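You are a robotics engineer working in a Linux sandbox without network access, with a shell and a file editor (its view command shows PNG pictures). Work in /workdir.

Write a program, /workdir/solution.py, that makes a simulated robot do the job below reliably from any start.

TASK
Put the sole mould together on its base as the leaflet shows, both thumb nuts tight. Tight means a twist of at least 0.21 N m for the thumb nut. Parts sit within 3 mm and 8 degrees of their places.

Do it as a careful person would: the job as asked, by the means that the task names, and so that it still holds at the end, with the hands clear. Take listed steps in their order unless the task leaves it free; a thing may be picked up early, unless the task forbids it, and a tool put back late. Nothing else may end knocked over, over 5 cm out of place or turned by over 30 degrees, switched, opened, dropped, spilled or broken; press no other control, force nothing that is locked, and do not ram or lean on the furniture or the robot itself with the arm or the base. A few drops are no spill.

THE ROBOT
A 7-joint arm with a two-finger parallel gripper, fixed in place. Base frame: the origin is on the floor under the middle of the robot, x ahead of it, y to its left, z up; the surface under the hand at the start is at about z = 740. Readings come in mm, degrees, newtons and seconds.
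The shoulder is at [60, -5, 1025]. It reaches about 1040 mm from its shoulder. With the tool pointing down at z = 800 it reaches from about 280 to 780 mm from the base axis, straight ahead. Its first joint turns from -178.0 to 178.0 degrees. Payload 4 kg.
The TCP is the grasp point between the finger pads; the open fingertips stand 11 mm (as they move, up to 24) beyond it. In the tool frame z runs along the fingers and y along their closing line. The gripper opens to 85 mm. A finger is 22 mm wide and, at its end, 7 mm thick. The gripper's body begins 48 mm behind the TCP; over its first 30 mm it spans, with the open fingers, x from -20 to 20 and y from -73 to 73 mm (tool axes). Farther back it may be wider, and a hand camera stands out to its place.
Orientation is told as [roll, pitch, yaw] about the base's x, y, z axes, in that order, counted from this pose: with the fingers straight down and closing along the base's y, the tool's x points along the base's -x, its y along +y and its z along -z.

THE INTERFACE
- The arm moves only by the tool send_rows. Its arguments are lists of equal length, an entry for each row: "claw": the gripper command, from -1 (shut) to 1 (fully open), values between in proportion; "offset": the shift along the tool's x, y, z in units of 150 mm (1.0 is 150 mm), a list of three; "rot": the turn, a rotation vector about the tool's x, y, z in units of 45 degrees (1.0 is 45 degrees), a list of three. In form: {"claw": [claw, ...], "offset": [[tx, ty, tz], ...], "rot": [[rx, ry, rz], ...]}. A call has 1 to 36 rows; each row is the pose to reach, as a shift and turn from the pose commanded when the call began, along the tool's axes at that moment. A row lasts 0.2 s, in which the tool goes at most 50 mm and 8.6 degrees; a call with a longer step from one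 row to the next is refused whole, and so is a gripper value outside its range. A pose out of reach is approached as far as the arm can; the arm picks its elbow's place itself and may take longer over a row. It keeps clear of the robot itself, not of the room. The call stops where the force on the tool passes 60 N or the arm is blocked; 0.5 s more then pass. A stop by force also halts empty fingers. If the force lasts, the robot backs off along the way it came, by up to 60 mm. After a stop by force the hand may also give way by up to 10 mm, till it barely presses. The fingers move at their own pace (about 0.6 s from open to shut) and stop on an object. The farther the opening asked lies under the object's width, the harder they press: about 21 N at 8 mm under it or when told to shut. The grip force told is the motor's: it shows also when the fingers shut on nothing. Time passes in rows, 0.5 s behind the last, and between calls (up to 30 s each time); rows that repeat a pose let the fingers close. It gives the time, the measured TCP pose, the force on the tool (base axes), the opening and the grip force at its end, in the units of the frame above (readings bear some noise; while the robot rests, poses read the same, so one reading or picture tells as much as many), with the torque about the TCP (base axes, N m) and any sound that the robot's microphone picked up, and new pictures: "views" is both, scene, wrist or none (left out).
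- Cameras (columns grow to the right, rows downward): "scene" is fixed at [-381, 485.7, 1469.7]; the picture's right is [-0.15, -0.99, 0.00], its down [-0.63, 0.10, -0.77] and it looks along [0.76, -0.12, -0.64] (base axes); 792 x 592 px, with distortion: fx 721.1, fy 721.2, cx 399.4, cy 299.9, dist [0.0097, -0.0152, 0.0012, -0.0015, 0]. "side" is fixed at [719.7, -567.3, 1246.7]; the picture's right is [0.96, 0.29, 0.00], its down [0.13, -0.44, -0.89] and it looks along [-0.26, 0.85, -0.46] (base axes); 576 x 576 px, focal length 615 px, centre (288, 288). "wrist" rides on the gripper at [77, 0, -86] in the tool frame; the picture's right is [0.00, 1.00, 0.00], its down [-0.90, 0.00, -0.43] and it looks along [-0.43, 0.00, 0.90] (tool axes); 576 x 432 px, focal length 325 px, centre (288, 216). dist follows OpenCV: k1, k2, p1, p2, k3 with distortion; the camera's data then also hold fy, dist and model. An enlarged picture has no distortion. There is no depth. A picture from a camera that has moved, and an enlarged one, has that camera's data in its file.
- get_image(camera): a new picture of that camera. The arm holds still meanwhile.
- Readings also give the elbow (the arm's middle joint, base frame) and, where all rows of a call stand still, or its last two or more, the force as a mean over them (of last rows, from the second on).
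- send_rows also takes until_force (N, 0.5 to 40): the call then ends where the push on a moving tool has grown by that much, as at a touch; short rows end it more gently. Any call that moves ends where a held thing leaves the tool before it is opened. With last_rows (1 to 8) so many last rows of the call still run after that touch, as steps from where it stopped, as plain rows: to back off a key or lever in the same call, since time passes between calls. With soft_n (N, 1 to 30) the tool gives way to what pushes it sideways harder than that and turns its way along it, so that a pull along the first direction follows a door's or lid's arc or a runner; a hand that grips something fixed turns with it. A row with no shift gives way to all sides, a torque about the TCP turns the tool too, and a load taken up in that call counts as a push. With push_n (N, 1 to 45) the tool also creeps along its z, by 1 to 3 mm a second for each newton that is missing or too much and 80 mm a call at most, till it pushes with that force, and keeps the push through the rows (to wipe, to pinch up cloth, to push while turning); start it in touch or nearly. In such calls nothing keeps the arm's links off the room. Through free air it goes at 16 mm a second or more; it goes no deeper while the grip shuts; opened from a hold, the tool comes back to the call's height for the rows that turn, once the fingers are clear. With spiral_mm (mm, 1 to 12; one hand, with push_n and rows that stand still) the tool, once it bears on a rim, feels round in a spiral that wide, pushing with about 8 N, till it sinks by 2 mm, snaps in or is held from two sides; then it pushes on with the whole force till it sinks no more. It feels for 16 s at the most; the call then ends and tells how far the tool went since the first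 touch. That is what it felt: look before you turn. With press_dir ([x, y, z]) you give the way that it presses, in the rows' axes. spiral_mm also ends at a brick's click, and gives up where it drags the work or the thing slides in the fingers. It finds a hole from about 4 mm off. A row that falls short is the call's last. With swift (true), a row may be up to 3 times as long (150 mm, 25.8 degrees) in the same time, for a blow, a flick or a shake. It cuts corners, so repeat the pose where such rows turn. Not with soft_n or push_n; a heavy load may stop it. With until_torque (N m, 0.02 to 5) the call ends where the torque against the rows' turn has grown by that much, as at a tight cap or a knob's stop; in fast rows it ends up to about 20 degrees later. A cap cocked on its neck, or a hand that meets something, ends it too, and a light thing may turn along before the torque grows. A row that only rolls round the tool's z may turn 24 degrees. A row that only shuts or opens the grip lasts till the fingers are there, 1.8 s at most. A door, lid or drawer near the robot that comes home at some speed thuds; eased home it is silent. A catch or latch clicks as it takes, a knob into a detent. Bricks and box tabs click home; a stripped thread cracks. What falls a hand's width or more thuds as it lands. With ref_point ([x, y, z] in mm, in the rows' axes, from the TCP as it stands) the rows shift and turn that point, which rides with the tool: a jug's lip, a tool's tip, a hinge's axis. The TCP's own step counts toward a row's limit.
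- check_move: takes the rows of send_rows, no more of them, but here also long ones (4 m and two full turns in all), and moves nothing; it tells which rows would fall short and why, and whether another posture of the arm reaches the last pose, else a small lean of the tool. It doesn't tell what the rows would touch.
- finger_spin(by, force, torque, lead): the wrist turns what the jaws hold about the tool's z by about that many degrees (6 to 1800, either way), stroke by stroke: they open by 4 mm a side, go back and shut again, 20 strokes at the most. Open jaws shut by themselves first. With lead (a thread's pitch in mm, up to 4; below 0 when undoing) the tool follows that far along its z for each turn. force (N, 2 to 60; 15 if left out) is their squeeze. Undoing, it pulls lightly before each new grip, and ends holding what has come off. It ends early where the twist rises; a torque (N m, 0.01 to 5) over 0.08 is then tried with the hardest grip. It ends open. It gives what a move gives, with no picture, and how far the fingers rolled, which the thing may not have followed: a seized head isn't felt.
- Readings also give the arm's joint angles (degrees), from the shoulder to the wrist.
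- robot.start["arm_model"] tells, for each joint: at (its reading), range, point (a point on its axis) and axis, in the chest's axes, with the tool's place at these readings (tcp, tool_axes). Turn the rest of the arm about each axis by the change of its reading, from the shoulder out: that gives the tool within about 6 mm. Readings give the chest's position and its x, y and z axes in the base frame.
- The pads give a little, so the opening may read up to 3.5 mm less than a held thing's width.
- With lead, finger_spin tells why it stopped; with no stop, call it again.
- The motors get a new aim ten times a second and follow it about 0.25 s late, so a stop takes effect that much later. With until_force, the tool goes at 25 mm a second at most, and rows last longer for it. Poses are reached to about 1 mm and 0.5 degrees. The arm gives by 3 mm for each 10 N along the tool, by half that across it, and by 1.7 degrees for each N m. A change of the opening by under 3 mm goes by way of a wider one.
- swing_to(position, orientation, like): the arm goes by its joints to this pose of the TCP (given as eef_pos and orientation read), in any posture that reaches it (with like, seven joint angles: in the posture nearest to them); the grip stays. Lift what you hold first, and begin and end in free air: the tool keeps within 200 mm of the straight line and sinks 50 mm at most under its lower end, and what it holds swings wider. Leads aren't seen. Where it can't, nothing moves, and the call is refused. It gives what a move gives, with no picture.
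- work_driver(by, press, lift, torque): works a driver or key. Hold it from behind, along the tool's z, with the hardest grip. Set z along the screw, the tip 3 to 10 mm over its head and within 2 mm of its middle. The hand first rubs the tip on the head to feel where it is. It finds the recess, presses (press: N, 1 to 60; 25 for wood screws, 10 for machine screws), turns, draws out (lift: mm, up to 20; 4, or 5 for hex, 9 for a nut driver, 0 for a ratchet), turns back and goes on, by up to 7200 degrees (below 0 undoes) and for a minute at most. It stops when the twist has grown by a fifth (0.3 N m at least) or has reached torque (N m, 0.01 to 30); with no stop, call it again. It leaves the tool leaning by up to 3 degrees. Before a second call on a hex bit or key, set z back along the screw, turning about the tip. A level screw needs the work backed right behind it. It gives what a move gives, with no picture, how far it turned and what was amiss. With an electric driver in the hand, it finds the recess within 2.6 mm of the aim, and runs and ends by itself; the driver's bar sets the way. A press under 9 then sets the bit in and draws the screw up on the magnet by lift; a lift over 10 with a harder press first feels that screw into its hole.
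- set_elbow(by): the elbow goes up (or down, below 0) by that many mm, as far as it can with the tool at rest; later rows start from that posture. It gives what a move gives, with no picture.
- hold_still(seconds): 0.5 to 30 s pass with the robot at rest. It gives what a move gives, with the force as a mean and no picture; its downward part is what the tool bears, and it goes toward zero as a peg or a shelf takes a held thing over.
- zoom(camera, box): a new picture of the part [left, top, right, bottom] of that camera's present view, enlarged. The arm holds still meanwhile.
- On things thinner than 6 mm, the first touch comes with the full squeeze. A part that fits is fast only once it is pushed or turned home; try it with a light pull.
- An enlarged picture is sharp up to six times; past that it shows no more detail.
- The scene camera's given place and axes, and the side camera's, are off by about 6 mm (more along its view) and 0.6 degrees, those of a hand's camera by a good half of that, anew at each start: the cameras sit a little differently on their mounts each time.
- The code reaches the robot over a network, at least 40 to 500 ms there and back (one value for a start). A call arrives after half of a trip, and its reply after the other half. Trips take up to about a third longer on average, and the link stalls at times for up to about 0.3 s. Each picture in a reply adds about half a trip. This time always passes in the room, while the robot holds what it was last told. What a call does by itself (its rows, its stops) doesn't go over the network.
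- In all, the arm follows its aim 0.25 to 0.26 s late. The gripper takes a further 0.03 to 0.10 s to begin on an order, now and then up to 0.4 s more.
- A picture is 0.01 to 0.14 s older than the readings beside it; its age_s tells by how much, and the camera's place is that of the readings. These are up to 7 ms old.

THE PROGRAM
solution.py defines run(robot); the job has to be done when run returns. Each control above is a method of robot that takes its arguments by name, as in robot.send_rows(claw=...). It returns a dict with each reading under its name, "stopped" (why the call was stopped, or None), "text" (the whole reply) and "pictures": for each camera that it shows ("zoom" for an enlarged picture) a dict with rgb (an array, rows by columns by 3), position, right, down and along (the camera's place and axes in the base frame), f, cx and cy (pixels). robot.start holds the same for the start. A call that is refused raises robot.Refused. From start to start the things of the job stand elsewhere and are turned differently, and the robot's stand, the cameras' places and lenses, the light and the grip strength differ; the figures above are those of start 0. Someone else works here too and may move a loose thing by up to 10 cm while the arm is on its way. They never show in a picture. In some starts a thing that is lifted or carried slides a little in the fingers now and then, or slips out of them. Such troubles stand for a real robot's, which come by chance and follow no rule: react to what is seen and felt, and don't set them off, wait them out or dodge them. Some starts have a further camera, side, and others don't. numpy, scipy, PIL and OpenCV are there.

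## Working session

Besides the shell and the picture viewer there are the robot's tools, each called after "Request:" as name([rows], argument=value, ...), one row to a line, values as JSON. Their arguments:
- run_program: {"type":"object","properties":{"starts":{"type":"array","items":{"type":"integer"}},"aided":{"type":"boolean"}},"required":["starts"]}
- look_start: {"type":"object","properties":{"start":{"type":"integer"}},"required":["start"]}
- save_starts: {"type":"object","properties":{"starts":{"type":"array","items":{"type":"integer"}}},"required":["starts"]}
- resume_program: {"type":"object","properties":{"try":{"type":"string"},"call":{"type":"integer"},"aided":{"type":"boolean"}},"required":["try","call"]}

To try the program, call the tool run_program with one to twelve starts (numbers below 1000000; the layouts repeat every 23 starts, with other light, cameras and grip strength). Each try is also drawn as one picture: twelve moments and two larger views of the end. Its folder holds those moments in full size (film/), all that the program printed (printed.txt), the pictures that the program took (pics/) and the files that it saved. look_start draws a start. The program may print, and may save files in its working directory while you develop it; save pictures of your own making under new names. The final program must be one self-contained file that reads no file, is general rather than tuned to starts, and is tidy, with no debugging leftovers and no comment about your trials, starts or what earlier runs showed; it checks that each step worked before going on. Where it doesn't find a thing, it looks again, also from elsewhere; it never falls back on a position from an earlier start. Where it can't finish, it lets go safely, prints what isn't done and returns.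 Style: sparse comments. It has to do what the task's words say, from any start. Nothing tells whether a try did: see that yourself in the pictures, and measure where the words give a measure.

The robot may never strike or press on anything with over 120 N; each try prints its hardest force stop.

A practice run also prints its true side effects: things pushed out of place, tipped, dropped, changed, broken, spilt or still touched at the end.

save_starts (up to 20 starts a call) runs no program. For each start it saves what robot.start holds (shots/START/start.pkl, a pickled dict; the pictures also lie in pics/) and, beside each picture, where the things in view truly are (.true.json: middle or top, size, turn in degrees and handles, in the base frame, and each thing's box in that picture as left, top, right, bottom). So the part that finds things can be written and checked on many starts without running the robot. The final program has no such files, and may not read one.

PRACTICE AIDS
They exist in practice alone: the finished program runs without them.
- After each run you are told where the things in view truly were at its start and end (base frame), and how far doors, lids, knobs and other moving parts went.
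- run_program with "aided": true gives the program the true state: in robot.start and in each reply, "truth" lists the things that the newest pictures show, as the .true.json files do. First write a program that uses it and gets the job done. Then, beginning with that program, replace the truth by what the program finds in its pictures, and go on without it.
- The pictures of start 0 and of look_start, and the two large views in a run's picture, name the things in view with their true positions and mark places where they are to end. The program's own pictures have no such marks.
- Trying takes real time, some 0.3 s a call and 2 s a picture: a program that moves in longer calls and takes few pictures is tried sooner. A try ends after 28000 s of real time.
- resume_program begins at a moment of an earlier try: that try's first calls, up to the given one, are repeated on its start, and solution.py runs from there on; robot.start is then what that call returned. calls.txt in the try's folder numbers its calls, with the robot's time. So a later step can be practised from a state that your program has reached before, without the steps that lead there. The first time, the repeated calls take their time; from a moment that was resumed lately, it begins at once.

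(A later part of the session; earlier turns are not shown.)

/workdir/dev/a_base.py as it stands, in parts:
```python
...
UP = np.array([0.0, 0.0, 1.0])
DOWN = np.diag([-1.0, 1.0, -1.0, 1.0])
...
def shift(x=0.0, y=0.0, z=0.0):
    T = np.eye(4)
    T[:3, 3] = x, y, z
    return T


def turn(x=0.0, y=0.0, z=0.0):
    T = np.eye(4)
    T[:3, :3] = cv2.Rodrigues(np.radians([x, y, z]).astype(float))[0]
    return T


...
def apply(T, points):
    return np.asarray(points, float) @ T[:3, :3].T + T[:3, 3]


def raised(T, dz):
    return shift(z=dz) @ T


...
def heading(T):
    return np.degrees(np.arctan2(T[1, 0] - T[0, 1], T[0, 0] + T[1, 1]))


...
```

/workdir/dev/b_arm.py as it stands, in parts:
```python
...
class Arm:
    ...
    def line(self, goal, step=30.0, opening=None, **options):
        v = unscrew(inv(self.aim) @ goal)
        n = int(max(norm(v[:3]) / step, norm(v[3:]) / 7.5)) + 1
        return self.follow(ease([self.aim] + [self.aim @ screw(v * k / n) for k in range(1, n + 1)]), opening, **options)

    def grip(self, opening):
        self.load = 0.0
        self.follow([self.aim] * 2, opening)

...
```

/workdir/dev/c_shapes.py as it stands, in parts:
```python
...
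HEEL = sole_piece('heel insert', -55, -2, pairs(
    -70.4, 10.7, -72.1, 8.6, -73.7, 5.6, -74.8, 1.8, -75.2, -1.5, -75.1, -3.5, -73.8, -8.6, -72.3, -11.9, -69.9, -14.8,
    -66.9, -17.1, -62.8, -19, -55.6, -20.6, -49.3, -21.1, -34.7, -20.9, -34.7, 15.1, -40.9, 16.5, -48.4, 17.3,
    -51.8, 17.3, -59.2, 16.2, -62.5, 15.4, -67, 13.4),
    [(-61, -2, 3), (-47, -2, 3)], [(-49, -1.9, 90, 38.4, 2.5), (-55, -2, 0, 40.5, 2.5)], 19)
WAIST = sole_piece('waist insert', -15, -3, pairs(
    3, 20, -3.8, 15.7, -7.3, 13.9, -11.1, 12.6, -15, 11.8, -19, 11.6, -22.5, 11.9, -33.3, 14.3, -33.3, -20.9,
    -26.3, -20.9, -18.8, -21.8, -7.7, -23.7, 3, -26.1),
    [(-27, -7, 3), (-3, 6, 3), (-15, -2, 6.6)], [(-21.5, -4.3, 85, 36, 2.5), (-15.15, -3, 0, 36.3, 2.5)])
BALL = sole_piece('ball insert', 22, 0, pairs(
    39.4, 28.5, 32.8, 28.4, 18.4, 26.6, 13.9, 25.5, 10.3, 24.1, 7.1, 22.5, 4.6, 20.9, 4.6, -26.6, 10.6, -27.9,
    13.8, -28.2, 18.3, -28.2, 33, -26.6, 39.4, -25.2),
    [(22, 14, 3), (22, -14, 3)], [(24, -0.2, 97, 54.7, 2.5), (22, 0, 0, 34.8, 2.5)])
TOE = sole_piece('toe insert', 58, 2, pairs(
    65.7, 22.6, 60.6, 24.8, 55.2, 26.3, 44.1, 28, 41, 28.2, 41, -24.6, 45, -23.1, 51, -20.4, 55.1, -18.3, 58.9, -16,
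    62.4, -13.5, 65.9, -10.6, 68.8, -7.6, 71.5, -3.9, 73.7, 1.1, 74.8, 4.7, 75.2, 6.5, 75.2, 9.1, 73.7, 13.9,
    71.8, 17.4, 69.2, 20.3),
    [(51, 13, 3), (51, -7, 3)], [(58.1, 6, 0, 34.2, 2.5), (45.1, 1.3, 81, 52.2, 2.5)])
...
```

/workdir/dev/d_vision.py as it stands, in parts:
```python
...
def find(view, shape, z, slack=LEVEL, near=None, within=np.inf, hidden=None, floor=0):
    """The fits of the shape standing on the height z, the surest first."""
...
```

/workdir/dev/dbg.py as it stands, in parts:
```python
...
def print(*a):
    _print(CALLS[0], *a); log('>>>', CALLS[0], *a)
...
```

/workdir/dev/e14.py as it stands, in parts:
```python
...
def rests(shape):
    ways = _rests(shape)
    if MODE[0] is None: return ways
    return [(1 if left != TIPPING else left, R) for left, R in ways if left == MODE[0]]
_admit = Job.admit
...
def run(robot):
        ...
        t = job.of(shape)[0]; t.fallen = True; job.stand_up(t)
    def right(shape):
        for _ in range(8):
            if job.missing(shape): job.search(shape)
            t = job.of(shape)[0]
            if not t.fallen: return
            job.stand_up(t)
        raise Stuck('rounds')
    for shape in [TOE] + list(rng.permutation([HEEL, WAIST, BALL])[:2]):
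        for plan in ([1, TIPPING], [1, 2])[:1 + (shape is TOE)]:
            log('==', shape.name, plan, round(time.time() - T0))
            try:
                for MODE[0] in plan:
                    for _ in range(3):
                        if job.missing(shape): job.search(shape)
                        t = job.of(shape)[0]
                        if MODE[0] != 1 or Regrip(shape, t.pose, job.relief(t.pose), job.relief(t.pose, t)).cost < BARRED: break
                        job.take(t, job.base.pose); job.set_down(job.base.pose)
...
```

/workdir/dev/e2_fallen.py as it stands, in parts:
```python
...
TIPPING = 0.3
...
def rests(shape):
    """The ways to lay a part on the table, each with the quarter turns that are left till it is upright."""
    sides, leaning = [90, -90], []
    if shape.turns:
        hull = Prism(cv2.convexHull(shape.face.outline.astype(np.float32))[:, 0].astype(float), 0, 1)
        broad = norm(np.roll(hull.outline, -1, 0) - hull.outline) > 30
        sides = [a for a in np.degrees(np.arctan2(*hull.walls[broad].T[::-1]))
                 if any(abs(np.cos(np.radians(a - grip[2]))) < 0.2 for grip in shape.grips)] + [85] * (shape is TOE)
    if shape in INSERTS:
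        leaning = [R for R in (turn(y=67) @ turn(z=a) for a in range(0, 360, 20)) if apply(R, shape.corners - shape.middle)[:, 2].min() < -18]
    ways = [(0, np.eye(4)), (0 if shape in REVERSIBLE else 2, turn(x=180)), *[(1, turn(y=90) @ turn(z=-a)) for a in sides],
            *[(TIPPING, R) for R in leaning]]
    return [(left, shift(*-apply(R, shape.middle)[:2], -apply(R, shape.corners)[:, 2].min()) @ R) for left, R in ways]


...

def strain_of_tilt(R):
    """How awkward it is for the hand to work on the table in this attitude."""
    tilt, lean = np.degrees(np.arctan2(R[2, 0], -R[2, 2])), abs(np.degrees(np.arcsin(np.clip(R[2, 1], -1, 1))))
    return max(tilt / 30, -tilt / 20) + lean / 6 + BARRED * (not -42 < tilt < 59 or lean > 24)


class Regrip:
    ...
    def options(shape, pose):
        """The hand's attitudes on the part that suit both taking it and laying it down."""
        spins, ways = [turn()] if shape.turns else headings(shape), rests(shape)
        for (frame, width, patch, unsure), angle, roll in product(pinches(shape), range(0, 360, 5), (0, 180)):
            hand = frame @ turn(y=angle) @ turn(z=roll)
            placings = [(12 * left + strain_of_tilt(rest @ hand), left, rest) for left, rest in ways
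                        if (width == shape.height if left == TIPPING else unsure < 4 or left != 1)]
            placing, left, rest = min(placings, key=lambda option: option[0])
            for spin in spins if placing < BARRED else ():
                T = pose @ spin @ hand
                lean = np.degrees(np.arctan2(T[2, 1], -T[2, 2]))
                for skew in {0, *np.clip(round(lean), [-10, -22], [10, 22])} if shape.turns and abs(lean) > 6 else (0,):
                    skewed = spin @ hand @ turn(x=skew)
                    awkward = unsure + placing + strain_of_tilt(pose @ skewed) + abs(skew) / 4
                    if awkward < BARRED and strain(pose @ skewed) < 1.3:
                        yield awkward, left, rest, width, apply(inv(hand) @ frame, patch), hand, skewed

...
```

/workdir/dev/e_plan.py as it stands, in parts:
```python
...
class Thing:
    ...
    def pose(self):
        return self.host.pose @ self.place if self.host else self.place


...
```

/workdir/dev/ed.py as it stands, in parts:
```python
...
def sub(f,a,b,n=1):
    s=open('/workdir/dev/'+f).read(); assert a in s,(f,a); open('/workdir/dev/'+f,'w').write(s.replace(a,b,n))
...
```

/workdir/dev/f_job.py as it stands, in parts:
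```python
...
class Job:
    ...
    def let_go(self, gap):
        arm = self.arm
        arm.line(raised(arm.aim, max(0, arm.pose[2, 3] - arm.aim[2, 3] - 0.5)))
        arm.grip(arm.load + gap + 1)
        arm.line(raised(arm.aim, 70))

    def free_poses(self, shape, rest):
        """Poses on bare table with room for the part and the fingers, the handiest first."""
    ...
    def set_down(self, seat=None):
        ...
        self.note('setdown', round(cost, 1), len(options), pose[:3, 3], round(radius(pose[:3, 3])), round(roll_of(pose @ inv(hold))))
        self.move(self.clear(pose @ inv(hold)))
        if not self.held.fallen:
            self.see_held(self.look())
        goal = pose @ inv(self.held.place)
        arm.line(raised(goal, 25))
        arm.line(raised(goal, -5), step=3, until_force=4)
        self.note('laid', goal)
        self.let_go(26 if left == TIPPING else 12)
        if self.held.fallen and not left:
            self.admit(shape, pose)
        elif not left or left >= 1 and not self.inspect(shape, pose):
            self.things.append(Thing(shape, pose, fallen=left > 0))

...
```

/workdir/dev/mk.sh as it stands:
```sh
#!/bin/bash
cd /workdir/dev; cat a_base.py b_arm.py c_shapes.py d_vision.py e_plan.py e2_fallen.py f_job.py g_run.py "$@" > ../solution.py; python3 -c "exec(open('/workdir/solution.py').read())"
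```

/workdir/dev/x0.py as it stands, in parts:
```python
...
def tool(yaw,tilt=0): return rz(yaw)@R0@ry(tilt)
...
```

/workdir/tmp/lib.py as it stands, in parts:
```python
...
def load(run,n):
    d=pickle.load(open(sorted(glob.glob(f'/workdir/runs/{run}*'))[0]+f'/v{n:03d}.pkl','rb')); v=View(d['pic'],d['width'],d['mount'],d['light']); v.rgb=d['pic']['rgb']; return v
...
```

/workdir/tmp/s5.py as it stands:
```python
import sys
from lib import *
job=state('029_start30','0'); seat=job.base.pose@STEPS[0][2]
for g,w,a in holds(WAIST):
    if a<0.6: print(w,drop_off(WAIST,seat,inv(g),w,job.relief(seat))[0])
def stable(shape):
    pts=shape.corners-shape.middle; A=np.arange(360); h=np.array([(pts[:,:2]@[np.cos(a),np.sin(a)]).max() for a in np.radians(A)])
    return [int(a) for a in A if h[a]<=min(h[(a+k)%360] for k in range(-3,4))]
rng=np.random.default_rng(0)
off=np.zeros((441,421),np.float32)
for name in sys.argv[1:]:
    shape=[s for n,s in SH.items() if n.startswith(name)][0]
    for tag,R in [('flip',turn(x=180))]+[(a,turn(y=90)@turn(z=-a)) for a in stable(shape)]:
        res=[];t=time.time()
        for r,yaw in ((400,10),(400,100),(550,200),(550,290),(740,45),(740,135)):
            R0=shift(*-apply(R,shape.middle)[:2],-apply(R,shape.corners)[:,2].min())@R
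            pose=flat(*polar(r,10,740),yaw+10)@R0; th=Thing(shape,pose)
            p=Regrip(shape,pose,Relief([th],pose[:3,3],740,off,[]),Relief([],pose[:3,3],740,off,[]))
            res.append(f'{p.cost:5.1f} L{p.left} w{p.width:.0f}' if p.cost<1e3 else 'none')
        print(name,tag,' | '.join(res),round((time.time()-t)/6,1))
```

Request:
run_program(starts=[3,7,12])

```text
start 3: the program ran to its end; ended at 63 s after 33 calls; force stops 0; side effects: none; picture: runs/035_start3/film.png
truly, at the start (base frame, mm): mould base middle [391.0, 539.0, 776.0], turned 128.0 degrees; heel insert middle [32.0, 567.0, 746.0], turned 92.0 degrees; waist insert middle [491.0, 289.0, 746.0], turned -70.0 degrees; ball insert middle [355.0, 353.0, 746.0], turned 118.0 degrees; toe insert middle [203.0, 555.0, 746.0], turned -165.0 degrees; heel core middle [344.0, 727.0, 744.0], turned -140.0 degrees; size plug middle [274.0, 751.0, 750.0], turned 56.0 degrees; guide pin middle [554.0, 238.0, 769.0], turned -42.0 degrees; guide pin middle [591.0, 205.0, 769.0], turned -42.0 degrees; guide pin middle [629.0, 171.0, 769.0], turned -42.0 degrees; guide pin middle [666.0, 138.0, 769.0], turned -42.0 degrees; side frame middle [191.0, 438.0, 752.0], turned -55.0 degrees; side frame middle [132.0, 686.0, 752.0], turned 54.0 degrees; mould lid middle [739.0, 318.0, 752.0], turned -111.0 degrees; sprue bush middle [429.0, 249.0, 753.0], turned -153.0 degrees; washer middle [539.0, 184.0, 769.0], turned -42.0 degrees
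truly, at the end (base frame, mm): mould base middle [391.0, 539.0, 776.0], turned 128.0 degrees; heel insert middle [32.0, 567.0, 746.0], turned 92.0 degrees; waist insert middle [491.0, 289.0, 746.0], turned -70.0 degrees; ball insert middle [355.0, 353.0, 746.0], turned 118.0 degrees; toe insert middle [203.0, 555.0, 746.0], turned -165.0 degrees; heel core middle [344.0, 727.0, 744.0], turned -140.0 degrees; size plug middle [274.0, 751.0, 750.0], turned 56.0 degrees; guide pin middle [554.0, 238.0, 769.0], turned -42.0 degrees; guide pin middle [591.0, 205.0, 769.0], turned -42.0 degrees; guide pin middle [629.0, 171.0, 769.0], turned -42.0 degrees; guide pin middle [666.0, 138.0, 769.0], turned -42.0 degrees; side frame middle [191.0, 438.0, 752.0], turned -55.0 degrees; side frame middle [132.0, 686.0, 752.0], turned 54.0 degrees; mould lid middle [739.0, 318.0, 752.0], turned -111.0 degrees; sprue bush middle [429.0, 249.0, 753.0], turned -153.0 degrees; washer middle [539.0, 184.0, 769.0], turned -42.0 degrees
29 FAIL toe insert ValueError('min() iterable argument is empty')
30 FAIL toe insert ValueError('min() iterable argument is empty')
31 FAIL waist insert ValueError('min() iterable argument is empty')
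32 FAIL ball insert ValueError('min() iterable argument is empty')

start 7: the program ran to its end; ended at 66 s after 32 calls; force stops 0; side effects: none; picture: runs/035_start7/film.png
truly, at the start (base frame, mm): mould base middle [364.0, 501.0, 776.0], turned 0.0 degrees; heel insert middle [239.0, 350.0, 746.0], turned 121.0 degrees; waist insert middle [343.0, 387.0, 746.0], turned 27.0 degrees; ball insert middle [351.0, 629.0, 746.0], turned 116.0 degrees; toe insert middle [453.0, 345.0, 746.0], turned -31.0 degrees; heel core middle [272.0, 405.0, 744.0], turned -179.0 degrees; size plug middle [133.0, 420.0, 750.0], turned -154.0 degrees; guide pin middle [558.0, 433.0, 769.0], turned -9.0 degrees; guide pin middle [607.0, 425.0, 769.0], turned -9.0 degrees; guide pin middle [656.0, 417.0, 769.0], turned -9.0 degrees; guide pin middle [706.0, 409.0, 769.0], turned -9.0 degrees; side frame middle [-43.0, 387.0, 752.0], turned -170.0 degrees; side frame middle [20.0, 649.0, 752.0], turned -35.0 degrees; mould lid middle [674.0, 599.0, 752.0], turned -32.0 degrees; sprue bush middle [726.0, 295.0, 753.0], turned 117.0 degrees; washer middle [574.0, 380.0, 769.0], turned -9.0 degrees
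truly, at the end (base frame, mm): mould base middle [364.0, 501.0, 776.0], turned 0.0 degrees; heel insert middle [239.0, 350.0, 746.0], turned 121.0 degrees; waist insert middle [343.0, 387.0, 746.0], turned 27.0 degrees; ball insert middle [351.0, 629.0, 746.0], turned 116.0 degrees; toe insert middle [453.0, 345.0, 746.0], turned -31.0 degrees; heel core middle [272.0, 405.0, 744.0], turned -179.0 degrees; size plug middle [133.0, 420.0, 750.0], turned -154.0 degrees; guide pin middle [558.0, 433.0, 769.0], turned -9.0 degrees; guide pin middle [607.0, 425.0, 769.0], turned -9.0 degrees; guide pin middle [656.0, 417.0, 769.0], turned -9.0 degrees; guide pin middle [706.0, 409.0, 769.0], turned -9.0 degrees; side frame middle [-43.0, 387.0, 752.0], turned -170.0 degrees; side frame middle [20.0, 649.0, 752.0], turned -35.0 degrees; mould lid middle [674.0, 599.0, 752.0], turned -32.0 degrees; sprue bush middle [726.0, 295.0, 753.0], turned 117.0 degrees; washer middle [574.0, 380.0, 769.0], turned -9.0 degrees
28 FAIL toe insert ValueError('min() iterable argument is empty')
29 FAIL toe insert ValueError('min() iterable argument is empty')
30 FAIL ball insert ValueError('min() iterable argument is empty')
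31 FAIL waist insert ValueError('min() iterable argument is empty')

start 12: the program ran to its end; ended at 98 s after 40 calls; force stops 0; side effects: none; picture: runs/035_start12/film.png
truly, at the start (base frame, mm): mould base middle [352.0, 497.0, 776.0], turned -46.0 degrees; heel insert middle [472.0, 177.0, 746.0], turned -93.0 degrees; waist insert middle [265.0, 319.0, 746.0], turned 122.0 degrees; ball insert middle [11.0, 757.0, 746.0], turned -42.0 degrees; toe insert middle [505.0, 506.0, 746.0], turned -47.0 degrees; heel core middle [399.0, 598.0, 744.0], turned -171.0 degrees; size plug middle [370.0, 336.0, 750.0], turned -71.0 degrees; guide pin middle [519.0, 381.0, 769.0], turned -65.0 degrees; guide pin middle [541.0, 336.0, 769.0], turned -65.0 degrees; guide pin middle [562.0, 291.0, 769.0], turned -65.0 degrees; guide pin middle [583.0, 246.0, 769.0], turned -65.0 degrees; side frame middle [96.0, 580.0, 752.0], turned -77.0 degrees; side frame middle [222.0, 791.0, 752.0], turned -65.0 degrees; mould lid middle [686.0, 360.0, 752.0], turned 136.0 degrees; sprue bush middle [648.0, 72.0, 753.0], turned 156.0 degrees; washer middle [485.0, 338.0, 769.0], turned -65.0 degrees
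truly, at the end (base frame, mm): mould base middle [352.0, 497.0, 776.0], turned -46.0 degrees; heel insert middle [472.0, 177.0, 746.0], turned -93.0 degrees; waist insert middle [265.0, 319.0, 746.0], turned 122.0 degrees; ball insert middle [11.0, 757.0, 746.0], turned -42.0 degrees; toe insert middle [505.0, 506.0, 746.0], turned -47.0 degrees; heel core middle [399.0, 598.0, 744.0], turned -171.0 degrees; size plug middle [370.0, 336.0, 750.0], turned -71.0 degrees; guide pin middle [519.0, 381.0, 769.0], turned -65.0 degrees; guide pin middle [541.0, 336.0, 769.0], turned -65.0 degrees; guide pin middle [562.0, 291.0, 769.0], turned -65.0 degrees; guide pin middle [583.0, 246.0, 769.0], turned -65.0 degrees; side frame middle [96.0, 580.0, 752.0], turned -77.0 degrees; side frame middle [222.0, 791.0, 752.0], turned -65.0 degrees; mould lid middle [686.0, 360.0, 752.0], turned 136.0 degrees; sprue bush middle [648.0, 72.0, 753.0], turned 156.0 degrees; washer middle [485.0, 338.0, 769.0], turned -65.0 degrees
36 FAIL toe insert ValueError('min() iterable argument is empty')
37 FAIL toe insert ValueError('min() iterable argument is empty')
38 FAIL waist insert ValueError('min() iterable argument is empty')
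39 FAIL heel insert ValueError('min() iterable argument is empty')
```

```bash
cd /workdir/dev; sed -i 's/for left, R in ways if left == MODE\[0\]\]/for left, R in ways if left == MODE[0]] + [(50, np.eye(4))]/' e14.py; ./mk.sh dbg.py e14.py
```

```text
(no output)
```

Request:
run_program(starts=[3,7])

```text
start 3: the program ran to its end; ended at 626 s after 238 calls; force stops 0; side effects: none; picture: runs/036_start3/film.png
truly, at the start (base frame, mm): mould base middle [391.0, 539.0, 776.0], turned 128.0 degrees; heel insert middle [32.0, 567.0, 746.0], turned 92.0 degrees; waist insert middle [491.0, 289.0, 746.0], turned -70.0 degrees; ball insert middle [355.0, 353.0, 746.0], turned 118.0 degrees; toe insert middle [203.0, 555.0, 746.0], turned -165.0 degrees; heel core middle [344.0, 727.0, 744.0], turned -140.0 degrees; size plug middle [274.0, 751.0, 750.0], turned 56.0 degrees; guide pin middle [554.0, 238.0, 769.0], turned -42.0 degrees; guide pin middle [591.0, 205.0, 769.0], turned -42.0 degrees; guide pin middle [629.0, 171.0, 769.0], turned -42.0 degrees; guide pin middle [666.0, 138.0, 769.0], turned -42.0 degrees; side frame middle [191.0, 438.0, 752.0], turned -55.0 degrees; side frame middle [132.0, 686.0, 752.0], turned 54.0 degrees; mould lid middle [739.0, 318.0, 752.0], turned -111.0 degrees; sprue bush middle [429.0, 249.0, 753.0], turned -153.0 degrees; washer middle [539.0, 184.0, 769.0], turned -42.0 degrees
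truly, at the end (base frame, mm): mould base middle [391.0, 539.0, 776.0], turned 128.0 degrees; heel insert middle [32.0, 567.0, 746.0], turned 92.0 degrees; waist insert middle [467.0, 338.0, 746.0], turned 160.0 degrees; ball insert middle [362.0, 375.0, 746.0], turned 23.0 degrees; toe insert middle [213.0, 573.0, 746.0], turned -23.0 degrees; heel core middle [344.0, 727.0, 744.0], turned -140.0 degrees; size plug middle [274.0, 751.0, 750.0], turned 56.0 degrees; guide pin middle [554.0, 238.0, 769.0], turned -42.0 degrees; guide pin middle [591.0, 205.0, 769.0], turned -42.0 degrees; guide pin middle [629.0, 171.0, 769.0], turned -42.0 degrees; guide pin middle [666.0, 138.0, 769.0], turned -42.0 degrees; side frame middle [191.0, 438.0, 752.0], turned -55.0 degrees; side frame middle [132.0, 686.0, 752.0], turned 54.0 degrees; mould lid middle [739.0, 318.0, 752.0], turned -111.0 degrees; sprue bush middle [429.0, 249.0, 753.0], turned -153.0 degrees; washer middle [539.0, 184.0, 769.0], turned -42.0 degrees
130 OK toe insert [1, 0.3]
136 FAIL toe insert Trouble('the fingers missed the toe insert')
191 OK waist insert [1, 0.3]
238 OK ball insert [1, 0.3]

start 7: the program ran to its end; ended at 1243 s after 404 calls; force stops 0; side effects: none; picture: runs/036_start7/film.png
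truly, at the start (base frame, mm): mould base middle [364.0, 501.0, 776.0], turned 0.0 degrees; heel insert middle [239.0, 350.0, 746.0], turned 121.0 degrees; waist insert middle [343.0, 387.0, 746.0], turned 27.0 degrees; ball insert middle [351.0, 629.0, 746.0], turned 116.0 degrees; toe insert middle [453.0, 345.0, 746.0], turned -31.0 degrees; heel core middle [272.0, 405.0, 744.0], turned -179.0 degrees; size plug middle [133.0, 420.0, 750.0], turned -154.0 degrees; guide pin middle [558.0, 433.0, 769.0], turned -9.0 degrees; guide pin middle [607.0, 425.0, 769.0], turned -9.0 degrees; guide pin middle [656.0, 417.0, 769.0], turned -9.0 degrees; guide pin middle [706.0, 409.0, 769.0], turned -9.0 degrees; side frame middle [-43.0, 387.0, 752.0], turned -170.0 degrees; side frame middle [20.0, 649.0, 752.0], turned -35.0 degrees; mould lid middle [674.0, 599.0, 752.0], turned -32.0 degrees; sprue bush middle [726.0, 295.0, 753.0], turned 117.0 degrees; washer middle [574.0, 380.0, 769.0], turned -9.0 degrees
truly, at the end (base frame, mm): mould base middle [364.0, 501.0, 776.0], turned 0.0 degrees; heel insert middle [239.0, 350.0, 746.0], turned 121.0 degrees; waist insert middle [340.0, 376.0, 746.0], turned -136.0 degrees; ball insert middle [440.0, 365.0, 746.0], turned 146.0 degrees; toe insert middle [482.0, 377.0, 755.0], turned -96.0 degrees; heel core middle [272.0, 405.0, 744.0], turned -179.0 degrees; size plug middle [133.0, 420.0, 750.0], turned -154.0 degrees; guide pin middle [558.0, 433.0, 769.0], turned -9.0 degrees; guide pin middle [607.0, 425.0, 769.0], turned -9.0 degrees; guide pin middle [656.0, 417.0, 769.0], turned -9.0 degrees; guide pin middle [706.0, 409.0, 769.0], turned -9.0 degrees; side frame middle [-43.0, 387.0, 752.0], turned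 -170.0 degrees; side frame middle [20.0, 649.0, 752.0], turned -35.0 degrees; mould lid middle [674.0, 599.0, 752.0], turned -32.0 degrees; sprue bush middle [726.0, 295.0, 753.0], turned 117.0 degrees; washer middle [574.0, 380.0, 769.0], turned -9.0 degrees
152 OK toe insert [1, 0.3]
172 Trying again: the fallen toe insert is out of reach.
185 Trying again: the fallen toe insert is out of reach.
198 Trying again: the fallen toe insert is out of reach.
211 Trying again: the fallen toe insert is out of reach.
224 Trying again: the fallen toe insert is out of reach.
237 Trying again: the fallen toe insert is out of reach.
250 Trying again: the fallen toe insert is out of reach.
264 Trying again: the fallen toe insert is out of reach.
277 Trying again: the fallen toe insert is out of reach.
290 Trying again: the fallen toe insert is out of reach.
303 Trying again: the fallen toe insert is out of reach.
316 Trying again: the fallen toe insert is out of reach.
316 FAIL toe insert Stuck('a step has failed time and again')
359 OK ball insert [1, 0.3]
404 OK waist insert [1, 0.3]
```

```bash
cd /workdir/runs; for s in 3 7; do grep -v -E "grip    err|laid|found" 036_start$s/log.txt | cut -c1-170; done
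```

```text
 29 mount   -0.1 6 [-0.83, -0.19, 5.9, -0.35, 0.06, 0.12] [389.7 540.1 740.1] 127.69 0.24
 29 stock   v14 missing []
== toe insert [1, 0.3] 78
 29 plan    cost 0.19 w34.2 tilt 0 lean 0 open 50.2 RELAY
 31 seen    v14 toe insert [-0.5 -0.1 -0.2] [202.4 555.2 740.1]
 34 setdown 101.1 25 [233.  532.6 740.1] 560 -60
 36 held    v15 toe insert q0.96 u0.97 s0.78 [ 0.2 -0.1 -0.1  0.5  0.4 -0.4] F [-0.3 -0.4 -1. ] [ 1.  3. -1.] w 34.9
 41 regrip  toe insert cost 18.7 left 1 w 34.2 open 52.2 pick tilt 35 roll -60 put tilt 55
 45 setdown 6.9 25 [239.9 534.2 764.8] 564 -89
 60 inspect v18 toe insert 0.25 0.38 0.30 0.20 0.87 [233.9 539.  762.3] [-95.2  30.7  -0.2]
   admit toe insert [233.9 539.  761.4] slant 90 fallen True
 60 regrip  toe insert cost 9.2 left 0.3 w 12 open 30 pick tilt 6 roll 0 put tilt 23
 64 setdown 0.0 6 [234.5 539.4 760.1] 567 60
 83 inspect v24 toe insert 0.88 0.58 0.33 0.10 [228.8 530.4 762.3] [-76.5 -64.4   0. ]
   admit toe insert [228.8 530.4 761.5] slant 90 fallen True
 83 regrip  toe insert cost 9.2 left 0.3 w 12 open 30 pick tilt 3 roll 58 put tilt 23
 87 setdown 0.1 6 [227.8 537.2 760.1] 563 120
107 inspect v30 toe insert 0.89 0.58 0.19 0.00 [233.7 527.2 761.8] [ 19.4 -98.1   0. ]
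   admit toe insert [233.7 527.2 761.5] slant 90 fallen True
107 regrip  toe insert cost 9.1 left 0.3 w 12 open 30 pick tilt 3 roll -61 put tilt 23
111 setdown 0.0 6 [231.6 525.7 760.1] 553 60
130 inspect v36 toe insert 0.99 0.65 0.26 0.19 [217.4 517.5 745.8] [ -0.1   0.4 100. ]
   admit toe insert [217.4 517.5 746.1] slant 0 fallen False
>>> 130 OK toe insert [1, 0.3]
== toe insert [1, 2] 459
130 plan    cost 0.19 w34.2 tilt 0 lean 0 open 50.2 RELAY
132 seen    v37 toe insert [0.1 0.4 0.3] [220.3 514.7 740.1]
>>> 136 FAIL toe insert Trouble('the fingers missed the toe insert')
Traceback (most recent call last):
  File "solution.py", line 1926, in run
    job.take(t, job.base.pose); job.set_down(job.base.pose)
    ~~~~~~~~^^^^^^^^^^^^^^^^^^
  File "solution.py", line 1532, in take
    self.grasp(thing, plan)
    ~~~~~~~~~~^^^^^^^^^^^^^
  File "solution.py", line 1546, in grasp
    raise Trouble(f'the fingers missed the {shape.name}')
<run_path>.Trouble: the fingers missed the toe insert

== waist insert [1, 0.3] 472
137 regrip  waist insert cost 18.5 left 1 w 36 open 54 pick tilt 35 roll 70 put tilt 55
141 setdown 7.1 25 [490.2 305.1 758.1] 527 -95
157 inspect v40 waist insert 0.74 0.35 0.42 0.50 0.74 0.23 0.00 [488.6 309.2 757.6] [-64.   76.8  -0.1]
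   admit waist insert [488.6 309.2 757.1] slant 90 fallen True
157 regrip  waist insert cost 9.7 left 0.3 w 12 open 30 pick tilt 0 roll 4 put tilt 30
161 setdown 0.0 6 [492.7 306.6 762.9] 530 27
180 inspect v46 waist insert 0.74 0.43 0.46 0.54 0.74 0.00 0.00 [488.8 317.4 758. ] [-76.9  64.    0.1]
   admit waist insert [488.8 317.4 757. ] slant 90 fallen True
180 regrip  waist insert cost 7.2 left 0 w 36 open 54 pick tilt 35 roll 100 put tilt 55
184 setdown 0.2 6 [466.1 337.8 740.1] 528 117
   admit waist insert [466.  340.7 746.1] slant 0 fallen False
>>> 191 OK waist insert [1, 0.3]
== ball insert [1, 0.3] 733
191 regrip  ball insert cost 19.2 left 1 w 54.7 open 72.7 pick tilt 55 roll -107 put tilt 36
200 setdown 6.8 25 [348.5 364.4 757.5] 465 31
215 inspect v49 ball insert 0.83 0.58 0.61 0.59 [349.6 370.4 757.5] [14.1 99.   0. ]
   admit ball insert [349.6 370.4 757.6] slant 90 fallen True
215 regrip  ball insert cost 9.0 left 0.3 w 12 open 30 pick tilt 0 roll -60 put tilt 23
219 setdown 0.0 6 [354.5 372.4 756.1] 475 61
238 inspect v55 ball insert 0.99 0.73 0.70 0.76 [361.  375.8 746. ] [ -0.5  -0.1 100. ]
   admit ball insert [361.  375.8 746.1] slant 0 fallen False
>>> 238 OK ball insert [1, 0.3]
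 28 mount   -0.0 8 [3.72, 1.52, -1.28, 0.1, -0.07, 0.21] [365.1 501.1 740.1] -0.02 0.4
 28 stock   v14 missing []
== toe insert [1, 0.3] 79
 28 plan    cost 0.19 w34.2 tilt 0 lean 0 open 50.2 RELAY
 30 seen    v14 toe insert [ 0.5  0.4 -0. ] [454.1 345.4 740.1]
 33 setdown 101.0 25 [466.  340.7 740.1] 530 90
 35 held    v15 toe insert q0.94 u0.96 s0.76 [ 0.5 -0.5 -0.4 -0.9 -0.3 -1. ] F [ 0.3 -0.6  0. ] [ 2. -1. -3.] w 34.6
 40 regrip  toe insert cost 18.9 left 1 w 34.2 open 52.2 pick tilt 35 roll -90 put tilt 55
 45 setdown 7.0 25 [472.9 342.1 764.8] 536 -60
 60 inspect v18 toe insert 0.19 0.14 0.27 0.23 0.83 [469.1 349.2 762.3] [-94.2  33.7  -0.2]
   admit toe insert [469.1 349.2 761.5] slant 90 fallen True
 60 regrip  toe insert cost 9.2 left 0.3 w 12 open 30 pick tilt 4 roll 30 put tilt 23
 64 setdown 0.0 6 [467.6 347.5 760. ] 536 90
 83 inspect v24 toe insert 0.82 0.46 0.40 0.54 [463.7 335.3 761.7] [-74.5 -66.7  -0. ]
   admit toe insert [463.7 335.3 761.3] slant 90 fallen True
 83 regrip  toe insert cost 9.2 left 0.3 w 12 open 30 pick tilt 6 roll 92 put tilt 23
 87 setdown 0.0 6 [471.1 335.9 760. ] 531 -29
106 inspect v30 toe insert 0.78 0.47 0.17 0.00 0.78 0.26 [463.8 345.4 762.2] [-20.9  97.8   0.5]
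   admit toe insert [463.8 345.4 761.4] slant 90 fallen True
106 regrip  toe insert cost 9.2 left 0.3 w 12 open 30 pick tilt 5 roll -29 put tilt 23
110 setdown 0.0 6 [467.6 347.5 760. ] 536 90
129 inspect v36 toe insert 0.83 0.50 0.44 0.54 [463.8 335.3 761.2] [-75.9 -65.1  -0.1]
   admit toe insert [463.8 335.3 761.3] slant 90 fallen True
129 regrip  toe insert cost 9.2 left 0.3 w 12 open 30 pick tilt 6 roll 91 put tilt 23
133 setdown 0.0 6 [471.1 335.9 760. ] 531 -29
152 inspect v42 toe insert 0.99 0.42 0.16 0.16 [468.5 327.9 746. ] [ -0.6   1.  100. ]
   admit toe insert [468.5 327.9 746.1] slant 0 fallen False
>>> 152 OK toe insert [1, 0.3]
== toe insert [1, 2] 543
152 regrip  toe insert cost 19.5 left 1 w 34.2 open 52.2 pick tilt 35 roll -85 put tilt 55
157 setdown 7.0 25 [472.9 342.1 764.8] 536 -60
172 inspect v45 toe insert 0.30 0.37 0.20 0.13 0.77 [468.7 346.2 762.4] [-94.2  33.5  -0. ]
   admit toe insert [468.7 346.2 761.4] slant 90 fallen True
>>> 172 Trying again: the fallen toe insert is out of reach.
185 inspect v51 toe insert 0.79 0.49 0.10 0.00 0.79 [468.7 346.3 762.1] [-94.3  33.2  -0.2]
   admit toe insert [468.7 346.3 761.4] slant 90 fallen True
>>> 185 Trying again: the fallen toe insert is out of reach.
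198 inspect v57 toe insert 0.77 0.44 0.16 0.00 0.77 [468.7 346.3 762.2] [-94.2  33.7  -0. ]
   admit toe insert [468.7 346.3 761.4] slant 90 fallen True
>>> 198 Trying again: the fallen toe insert is out of reach.
211 inspect v63 toe insert 0.77 0.45 0.19 0.00 0.77 [468.6 346.2 762.1] [-94.3  33.3  -0.1]
   admit toe insert [468.6 346.2 761.4] slant 90 fallen True
>>> 211 Trying again: the fallen toe insert is out of reach.
224 inspect v69 toe insert 0.79 0.46 0.15 0.00 0.79 [468.6 346.3 762. ] [-94.2  33.5  -0.2]
   admit toe insert [468.6 346.3 761.4] slant 90 fallen True
>>> 224 Trying again: the fallen toe insert is out of reach.
237 inspect v75 toe insert 0.79 0.47 0.20 0.00 0.79 [468.7 346.2 762.2] [-94.3  33.2  -0. ]
   admit toe insert [468.7 346.2 761.4] slant 90 fallen True
>>> 237 Trying again: the fallen toe insert is out of reach.
250 inspect v81 toe insert 0.77 0.42 0.22 0.00 0.77 0.15 [468.8 346.2 762.5] [-94.3  33.2   0. ]
   admit toe insert [468.8 346.2 761.4] slant 90 fallen True
>>> 250 Trying again: the fallen toe insert is out of reach.
264 inspect v87 toe insert 0.78 0.43 0.12 0.00 0.78 [468.7 346.3 762.6] [-94.3  33.3  -0.1]
   admit toe insert [468.7 346.3 761.4] slant 90 fallen True
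>>> 264 Trying again: the fallen toe insert is out of reach.
277 inspect v93 toe insert 0.76 0.48 0.17 0.00 0.77 [468.6 346.1 762.1] [-94.2  33.5   0. ]
   admit toe insert [468.6 346.1 761.4] slant 90 fallen True
>>> 277 Trying again: the fallen toe insert is out of reach.
290 inspect v99 toe insert 0.77 0.47 0.11 0.00 0.77 0.36 [468.6 346.2 762.1] [-94.2  33.4   0. ]
   admit toe insert [468.6 346.2 761.4] slant 90 fallen True
>>> 290 Trying again: the fallen toe insert is out of reach.
303 inspect v105 toe insert 0.77 0.45 0.19 0.00 0.77 [468.6 346.2 762.1] [-94.2  33.5  -0. ]
   admit toe insert [468.6 346.2 761.4] slant 90 fallen True
>>> 303 Trying again: the fallen toe insert is out of reach.
316 inspect v111 toe insert 0.75 0.46 0.18 0.00 0.75 [468.5 346.1 762.2] [-94.3  33.4  -0. ]
   admit toe insert [468.5 346.1 761.4] slant 90 fallen True
>>> 316 Trying again: the fallen toe insert is out of reach.
>>> 316 FAIL toe insert Stuck('a step has failed time and again')
Traceback (most recent call last):
  File "solution.py", line 1927, in run
    job.insist(once, shape)
    ~~~~~~~~~~^^^^^^^^^^^^^
  File "solution.py", line 1777, in insist
    raise Stuck('a step has failed time and again')
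<run_path>.Stuck: a step has failed time and again

== ball insert [1, 0.3] 1391
317 regrip  ball insert cost 20.4 left 1 w 54.7 open 72.7 pick tilt 35 roll -122 put tilt 55
322 setdown 7.0 25 [445.4 363.9 757.5] 530 -88
336 inspect v114 ball insert 0.81 0.52 0.63 0.66 0.82 [441.5 367.9 758. ] [-68.9  72.5   0.1]
   admit ball insert [441.5 367.9 757.6] slant 90 fallen True
336 regrip  ball insert cost 9.0 left 0.3 w 12 open 30 pick tilt 0 roll -0 put tilt 23
340 setdown 0.0 6 [445.1 364.2 756.1] 530 1
359 inspect v120 ball insert 0.95 0.72 0.70 0.76 [441.5 365.5 746.1] [ -0.7  -0.2 100. ]
   admit ball insert [441.5 365.5 746.1] slant 0 fallen False
>>> 359 OK ball insert [1, 0.3]
== waist insert [1, 0.3] 1549
359 regrip  waist insert cost 19.8 left 1 w 36.3 open 54.3 pick tilt 35 roll -116 put tilt 55
364 setdown 7.1 25 [345.1 374.6 760. ] 471 88
381 inspect v123 waist insert 0.83 0.48 0.48 0.51 [349.3 371.4 763.8] [ 79.1 -61.2  -0.1]
   admit waist insert [349.3 371.4 763. ] slant 90 fallen True
381 regrip  waist insert cost 9.1 left 0.3 w 12 open 30 pick tilt 2 roll 0 put tilt 23
385 setdown 0.0 6 [346.3 373.6 758.7] 471 -1
404 inspect v129 waist insert 0.98 0.42 0.51 0.40 [338.4 377.4 746.3] [ -0.2  -0.1 100. ]
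   admit waist insert [338.4 377.4 746.1] slant 0 fallen False
>>> 404 OK waist insert [1, 0.3]
```

```bash
cd /workdir/runs; sed -n '130,137p' 036_start3/joints.txt | cut -c1-140; sed -n '130,137p' 036_start3/calls.txt;  sed -n '161,168p' 034_start52/joints.txt | cut -c1-140; grep -A3 "^132 seen" 036_start3/log.txt | cut -c1-150; cd ../tmp; cat > s6.py <<'E'
from lib import *
for run,ns in (('036_start3',(36,37)),('034_start52',(51,57,58))):
    for n in ns:
        v=load(run,n)
        for f in find(v,TOE,740)[:1]: print(run,n,f.pose[:3,3],round(heading(f.pose),1),round(f.quality,2),'tool',round(heading(v.tool@DOWN),1))
cv2.imwrite('o.png',np.hstack([load('036_start3',37).rgb[...,::-1],load('034_start52',51).rgb[...,::-1]]))
E
OMP_NUM_THREADS=1 python3 s6.py; grep -h "missed" ../runs/0[23]*/log.txt | cut -d' ' -f3- | sort | uniq -c;  grep -l "fingers missed" ../runs/0[23]*/log.txt; grep -h "not where" ../runs/0[23]*/log.txt | cut -d' ' -f3- | sort | uniq -c
```

```text
130 get_image None None None None
131 send_rows [221.9, 517.4, 851.3] [64.6, 43.3, -14.0, 81.4, 11.6, 56.9, -7.3] 84.9 [0.0, -0.1, 0.6]
132 get_image None None None None
133 send_rows [222.1, 517.6, 807.2] [65.0, 46.9, -13.2, 83.5, 12.6, 51.3, -8.0] 50.5 [0.2, 0.1, 0.3]
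134 send_rows [221.7, 517.1, 765.8] [65.5, 50.6, -12.4, 85.0, 13.5, 46.1, -8.8] 50.5 [0.4, -0.5, -0.1]
135 send_rows [221.7, 517.0, 765.8] [65.5, 50.6, -12.4, 85.0, 13.5, 46.1, -8.8] 0.0 [-0.1, -0.1, -0.1]
136 send_rows [221.7, 517.0, 765.8] [65.5, 50.6, -12.4, 85.0, 13.5, 46.1, -8.8] 50.7 [0.5, -0.4, -0.3]
137 send_rows [222.9, 517.0, 850.2] [64.5, 43.4, -14.1, 81.5, 11.7, 56.8, -7.2] 50.7 [0.0, 0.0, 0.1]
130 315.3 s get_image
131 319.6 s send_rows
132 319.7 s get_image
133 321.0 s send_rows
134 324.6 s send_rows
135 325.9 s send_rows
136 327.3 s send_rows
137 328.9 s send_rows
161 get_image None None None None
162 send_rows [365.9, 360.7, 849.9] [56.8, 35.0, 11.2, 97.5, -8.7, 48.6, -1.7] 85.4 [0.5, -0.1, -0.1]
163 get_image None None None None
164 send_rows [366.2, 360.9, 802.5] [55.9, 39.7, 9.9, 99.6, -9.6, 41.8, -0.9] 68.4 [-0.1, 0.2, 0.0]
165 send_rows [365.5, 359.9, 763.0] [55.1, 43.8, 8.7, 101.0, -10.4, 36.2, -0.2] 68.4 [1.2, 0.4, 0.4]
166 send_rows [365.6, 360.1, 764.0] [55.4, 43.6, 8.9, 101.4, -10.3, 35.8, -0.4] 0.3 [-1.0, 0.1, 1.7]
167 send_rows [365.4, 360.7, 762.9] [55.5, 43.8, 8.9, 101.1, -10.3, 35.9, -0.4] 67.9 [0.0, 0.5, 0.8]
168 send_rows [364.8, 360.9, 850.2] [57.5, 34.8, 11.8, 97.9, -8.8, 48.3, -1.7] 67.9 [-0.1, 0.5, -0.3]
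132 seen    v37 toe insert [0.1 0.4 0.3] [220.3 514.7 740.1]
135 grip    err [-0.6 -0.7 -0.3] [-0.1 -0.2  0. ] F [-0.1 -0.1 -0.1] w 0.0 24.9 t 325.9
>>> 136 FAIL toe insert Trouble('the fingers missed the toe insert')
Traceback (most recent call last):
036_start3 36 [220.09 514.44 740.  ] -16.0 1.0 tool -21.8
036_start3 37 [220.33 514.64 740.  ] -15.9 0.95 tool -105.9
034_start52 51 [358.56 349.74 740.  ] -130.8 0.98 tool -139.9
034_start52 57 [302.49 360.06 740.  ] -135.7 0.99 tool -39.3
034_start52 58 [302.6  360.21 740.  ] -135.8 0.93 tool -145.0
      1   raise Trouble(f'the fingers missed the {shape.name}')
      1 FAIL toe insert Trouble('the fingers missed the toe insert')
      3 Trying again: the fingers missed the blue side frame.
     12 Trying again: the fingers missed the guide pin.
      1 Trying again: the fingers missed the heel core.
      5 Trying again: the fingers missed the heel insert.
      1 Trying again: the fingers missed the lid.
      1 Trying again: the fingers missed the size plug.
      1 Trying again: the fingers missed the sprue bush.
      2 Trying again: the fingers missed the thumb nut.
      4 Trying again: the fingers missed the toe insert.
      5 Trying again: the fingers missed the waist insert.
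     13 Trying again: the fingers missed the washer.
      1 fingers missed the toe insert
      1 the fingers missed the lid
../runs/021_start11/log.txt
../runs/021_start3/log.txt
../runs/021_start5/log.txt
../runs/021_start9/log.txt
../runs/022_start16/log.txt
../runs/025_start3/log.txt
../runs/026_start12/log.txt
../runs/027_start0/log.txt
../runs/027_start2/log.txt
../runs/028_start31/log.txt
../runs/028_start38/log.txt
../runs/028_start41/log.txt
../runs/029_start29/log.txt
../runs/029_start30/log.txt
../runs/029_start40/log.txt
../runs/033_start26/log.txt
../runs/033_start37/log.txt
../runs/033_start70/log.txt
../runs/034_start50/log.txt
../runs/034_start51/log.txt
../runs/034_start52/log.txt
../runs/034_start53/log.txt
../runs/034_start54/log.txt
../runs/036_start3/log.txt
     10 Trying again: the base is not where it was.
      6 Trying again: the sprue bush is not where it was.
      5 Trying again: the waist insert is not where it was.
```

View /workdir/tmp/o.png

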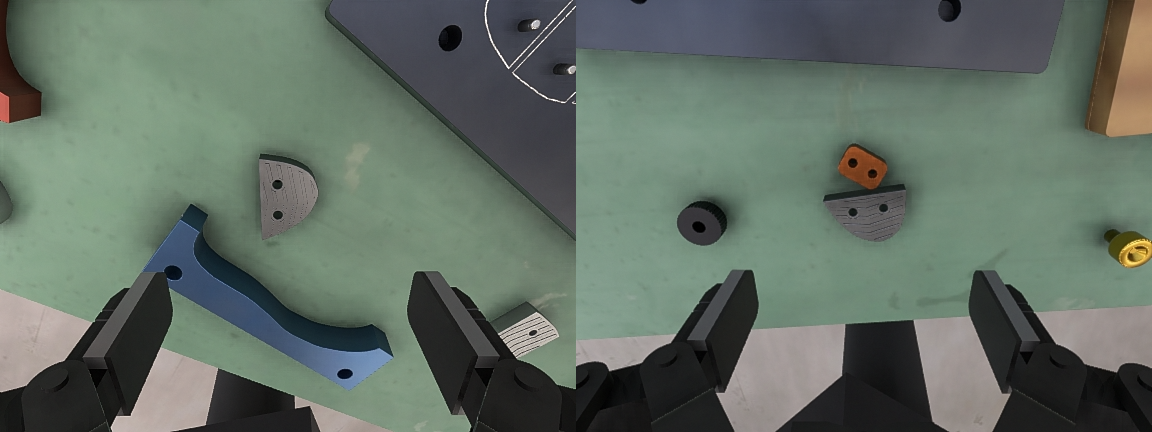

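```bash
cd /workdir/dev; cat > /tmp/x.py <<'E'
from ed import *
sub('e2_fallen.py','turn(y=67) @ turn(z=a)','turn(y=57) @ turn(z=a)')
sub('e2_fallen.py','if apply(R, shape.corners - shape.middle)[:, 2].min() < -18]','if apply(R, shape.corners - shape.middle)[:, 2].min() < -18.5]')
sub('e2_fallen.py','''def strain_of_tilt(R):
    """How awkward it is for the hand to work on the table in this attitude."""
    tilt, lean = np.degrees(np.arctan2(R[2, 0], -R[2, 2])), abs(np.degrees(np.arcsin(np.clip(R[2, 1], -1, 1))))
''','''def strain_of_tilt(R, free_lean=0):
    """How awkward it is for the hand to work on the table in this attitude."""
    tilt, lean = np.degrees(np.arctan2(R[2, 0], -R[2, 2])), abs(np.degrees(np.arcsin(np.clip(R[2, 1], -1, 1)))) - free_lean
''')
sub('e2_fallen.py','strain_of_tilt(rest @ hand), left, rest)','strain_of_tilt(rest @ hand, 10 * (left == TIPPING)), left, rest)')
sub('f_job.py','''        arm.grip(arm.load + gap + 1)
        arm.line(raised(arm.aim, 70))
''','''        arm.grip(arm.load + gap + 1)
        closing = arm.aim[:3, 1]
        arm.line(shift(*70 * (UP - closing[2] * closing)) @ arm.aim)
''')
sub('f_job.py','self.let_go(26 if left == TIPPING else 12)','self.let_go(20 if left == TIPPING else 12)')
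sub('e14.py','[TOE] + list(rng.permutation([HEEL, WAIST, BALL])[:2])','[TOE, rng.choice([HEEL, WAIST])]')
sub('e14.py','[:1 + (shape is TOE)]','[:1]')
E
PYTHONPATH=. python3 /tmp/x.py; ./mk.sh dbg.py e14.py; cd ../tmp;  OMP_NUM_THREADS=1 python3 s5.py toe | tail -9
```

```text
toe flip  18.7 L1 w34 |  25.7 L2 w34 |  18.7 L1 w34 |  25.7 L2 w34 |  18.8 L1 w34 |  18.8 L1 w34 0.8
toe 17   9.1 L0.3 w12 |   9.2 L0.3 w12 |   9.1 L0.3 w12 |   9.1 L0.3 w12 |   9.6 L0.3 w12 |   9.6 L0.3 w12 0.8
toe 42   9.1 L0.3 w12 |   9.1 L0.3 w12 |   9.1 L0.3 w12 |   9.1 L0.3 w12 |   9.7 L0.3 w12 |   9.7 L0.3 w12 0.7
toe 57   9.1 L0.3 w12 |   9.2 L0.3 w12 |   9.1 L0.3 w12 |   9.1 L0.3 w12 |   9.6 L0.3 w12 |   9.6 L0.3 w12 0.8
toe 67   9.2 L0.3 w12 |   9.3 L0.3 w12 |   9.3 L0.3 w12 |   9.3 L0.3 w12 |   9.7 L0.3 w12 |   9.7 L0.3 w12 0.9
toe 180   9.7 L0.3 w12 |   9.7 L0.3 w12 |   9.7 L0.3 w12 |   9.7 L0.3 w12 |   9.7 L0.3 w12 |   9.7 L0.3 w12 0.9
toe 316   9.1 L0.3 w12 |   9.2 L0.3 w12 |   9.1 L0.3 w12 |   9.1 L0.3 w12 |   9.5 L0.3 w12 |   9.5 L0.3 w12 0.8
toe 324   9.1 L0.3 w12 |   9.1 L0.3 w12 |   9.2 L0.3 w12 |   9.2 L0.3 w12 |   9.7 L0.3 w12 |   9.7 L0.3 w12 0.8
toe 336   8.2 L0 w52 |   8.4 L0 w52 |   9.1 L0.3 w12 |   8.2 L0 w52 |   9.5 L0.3 w12 |   8.4 L0 w52 0.8
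```

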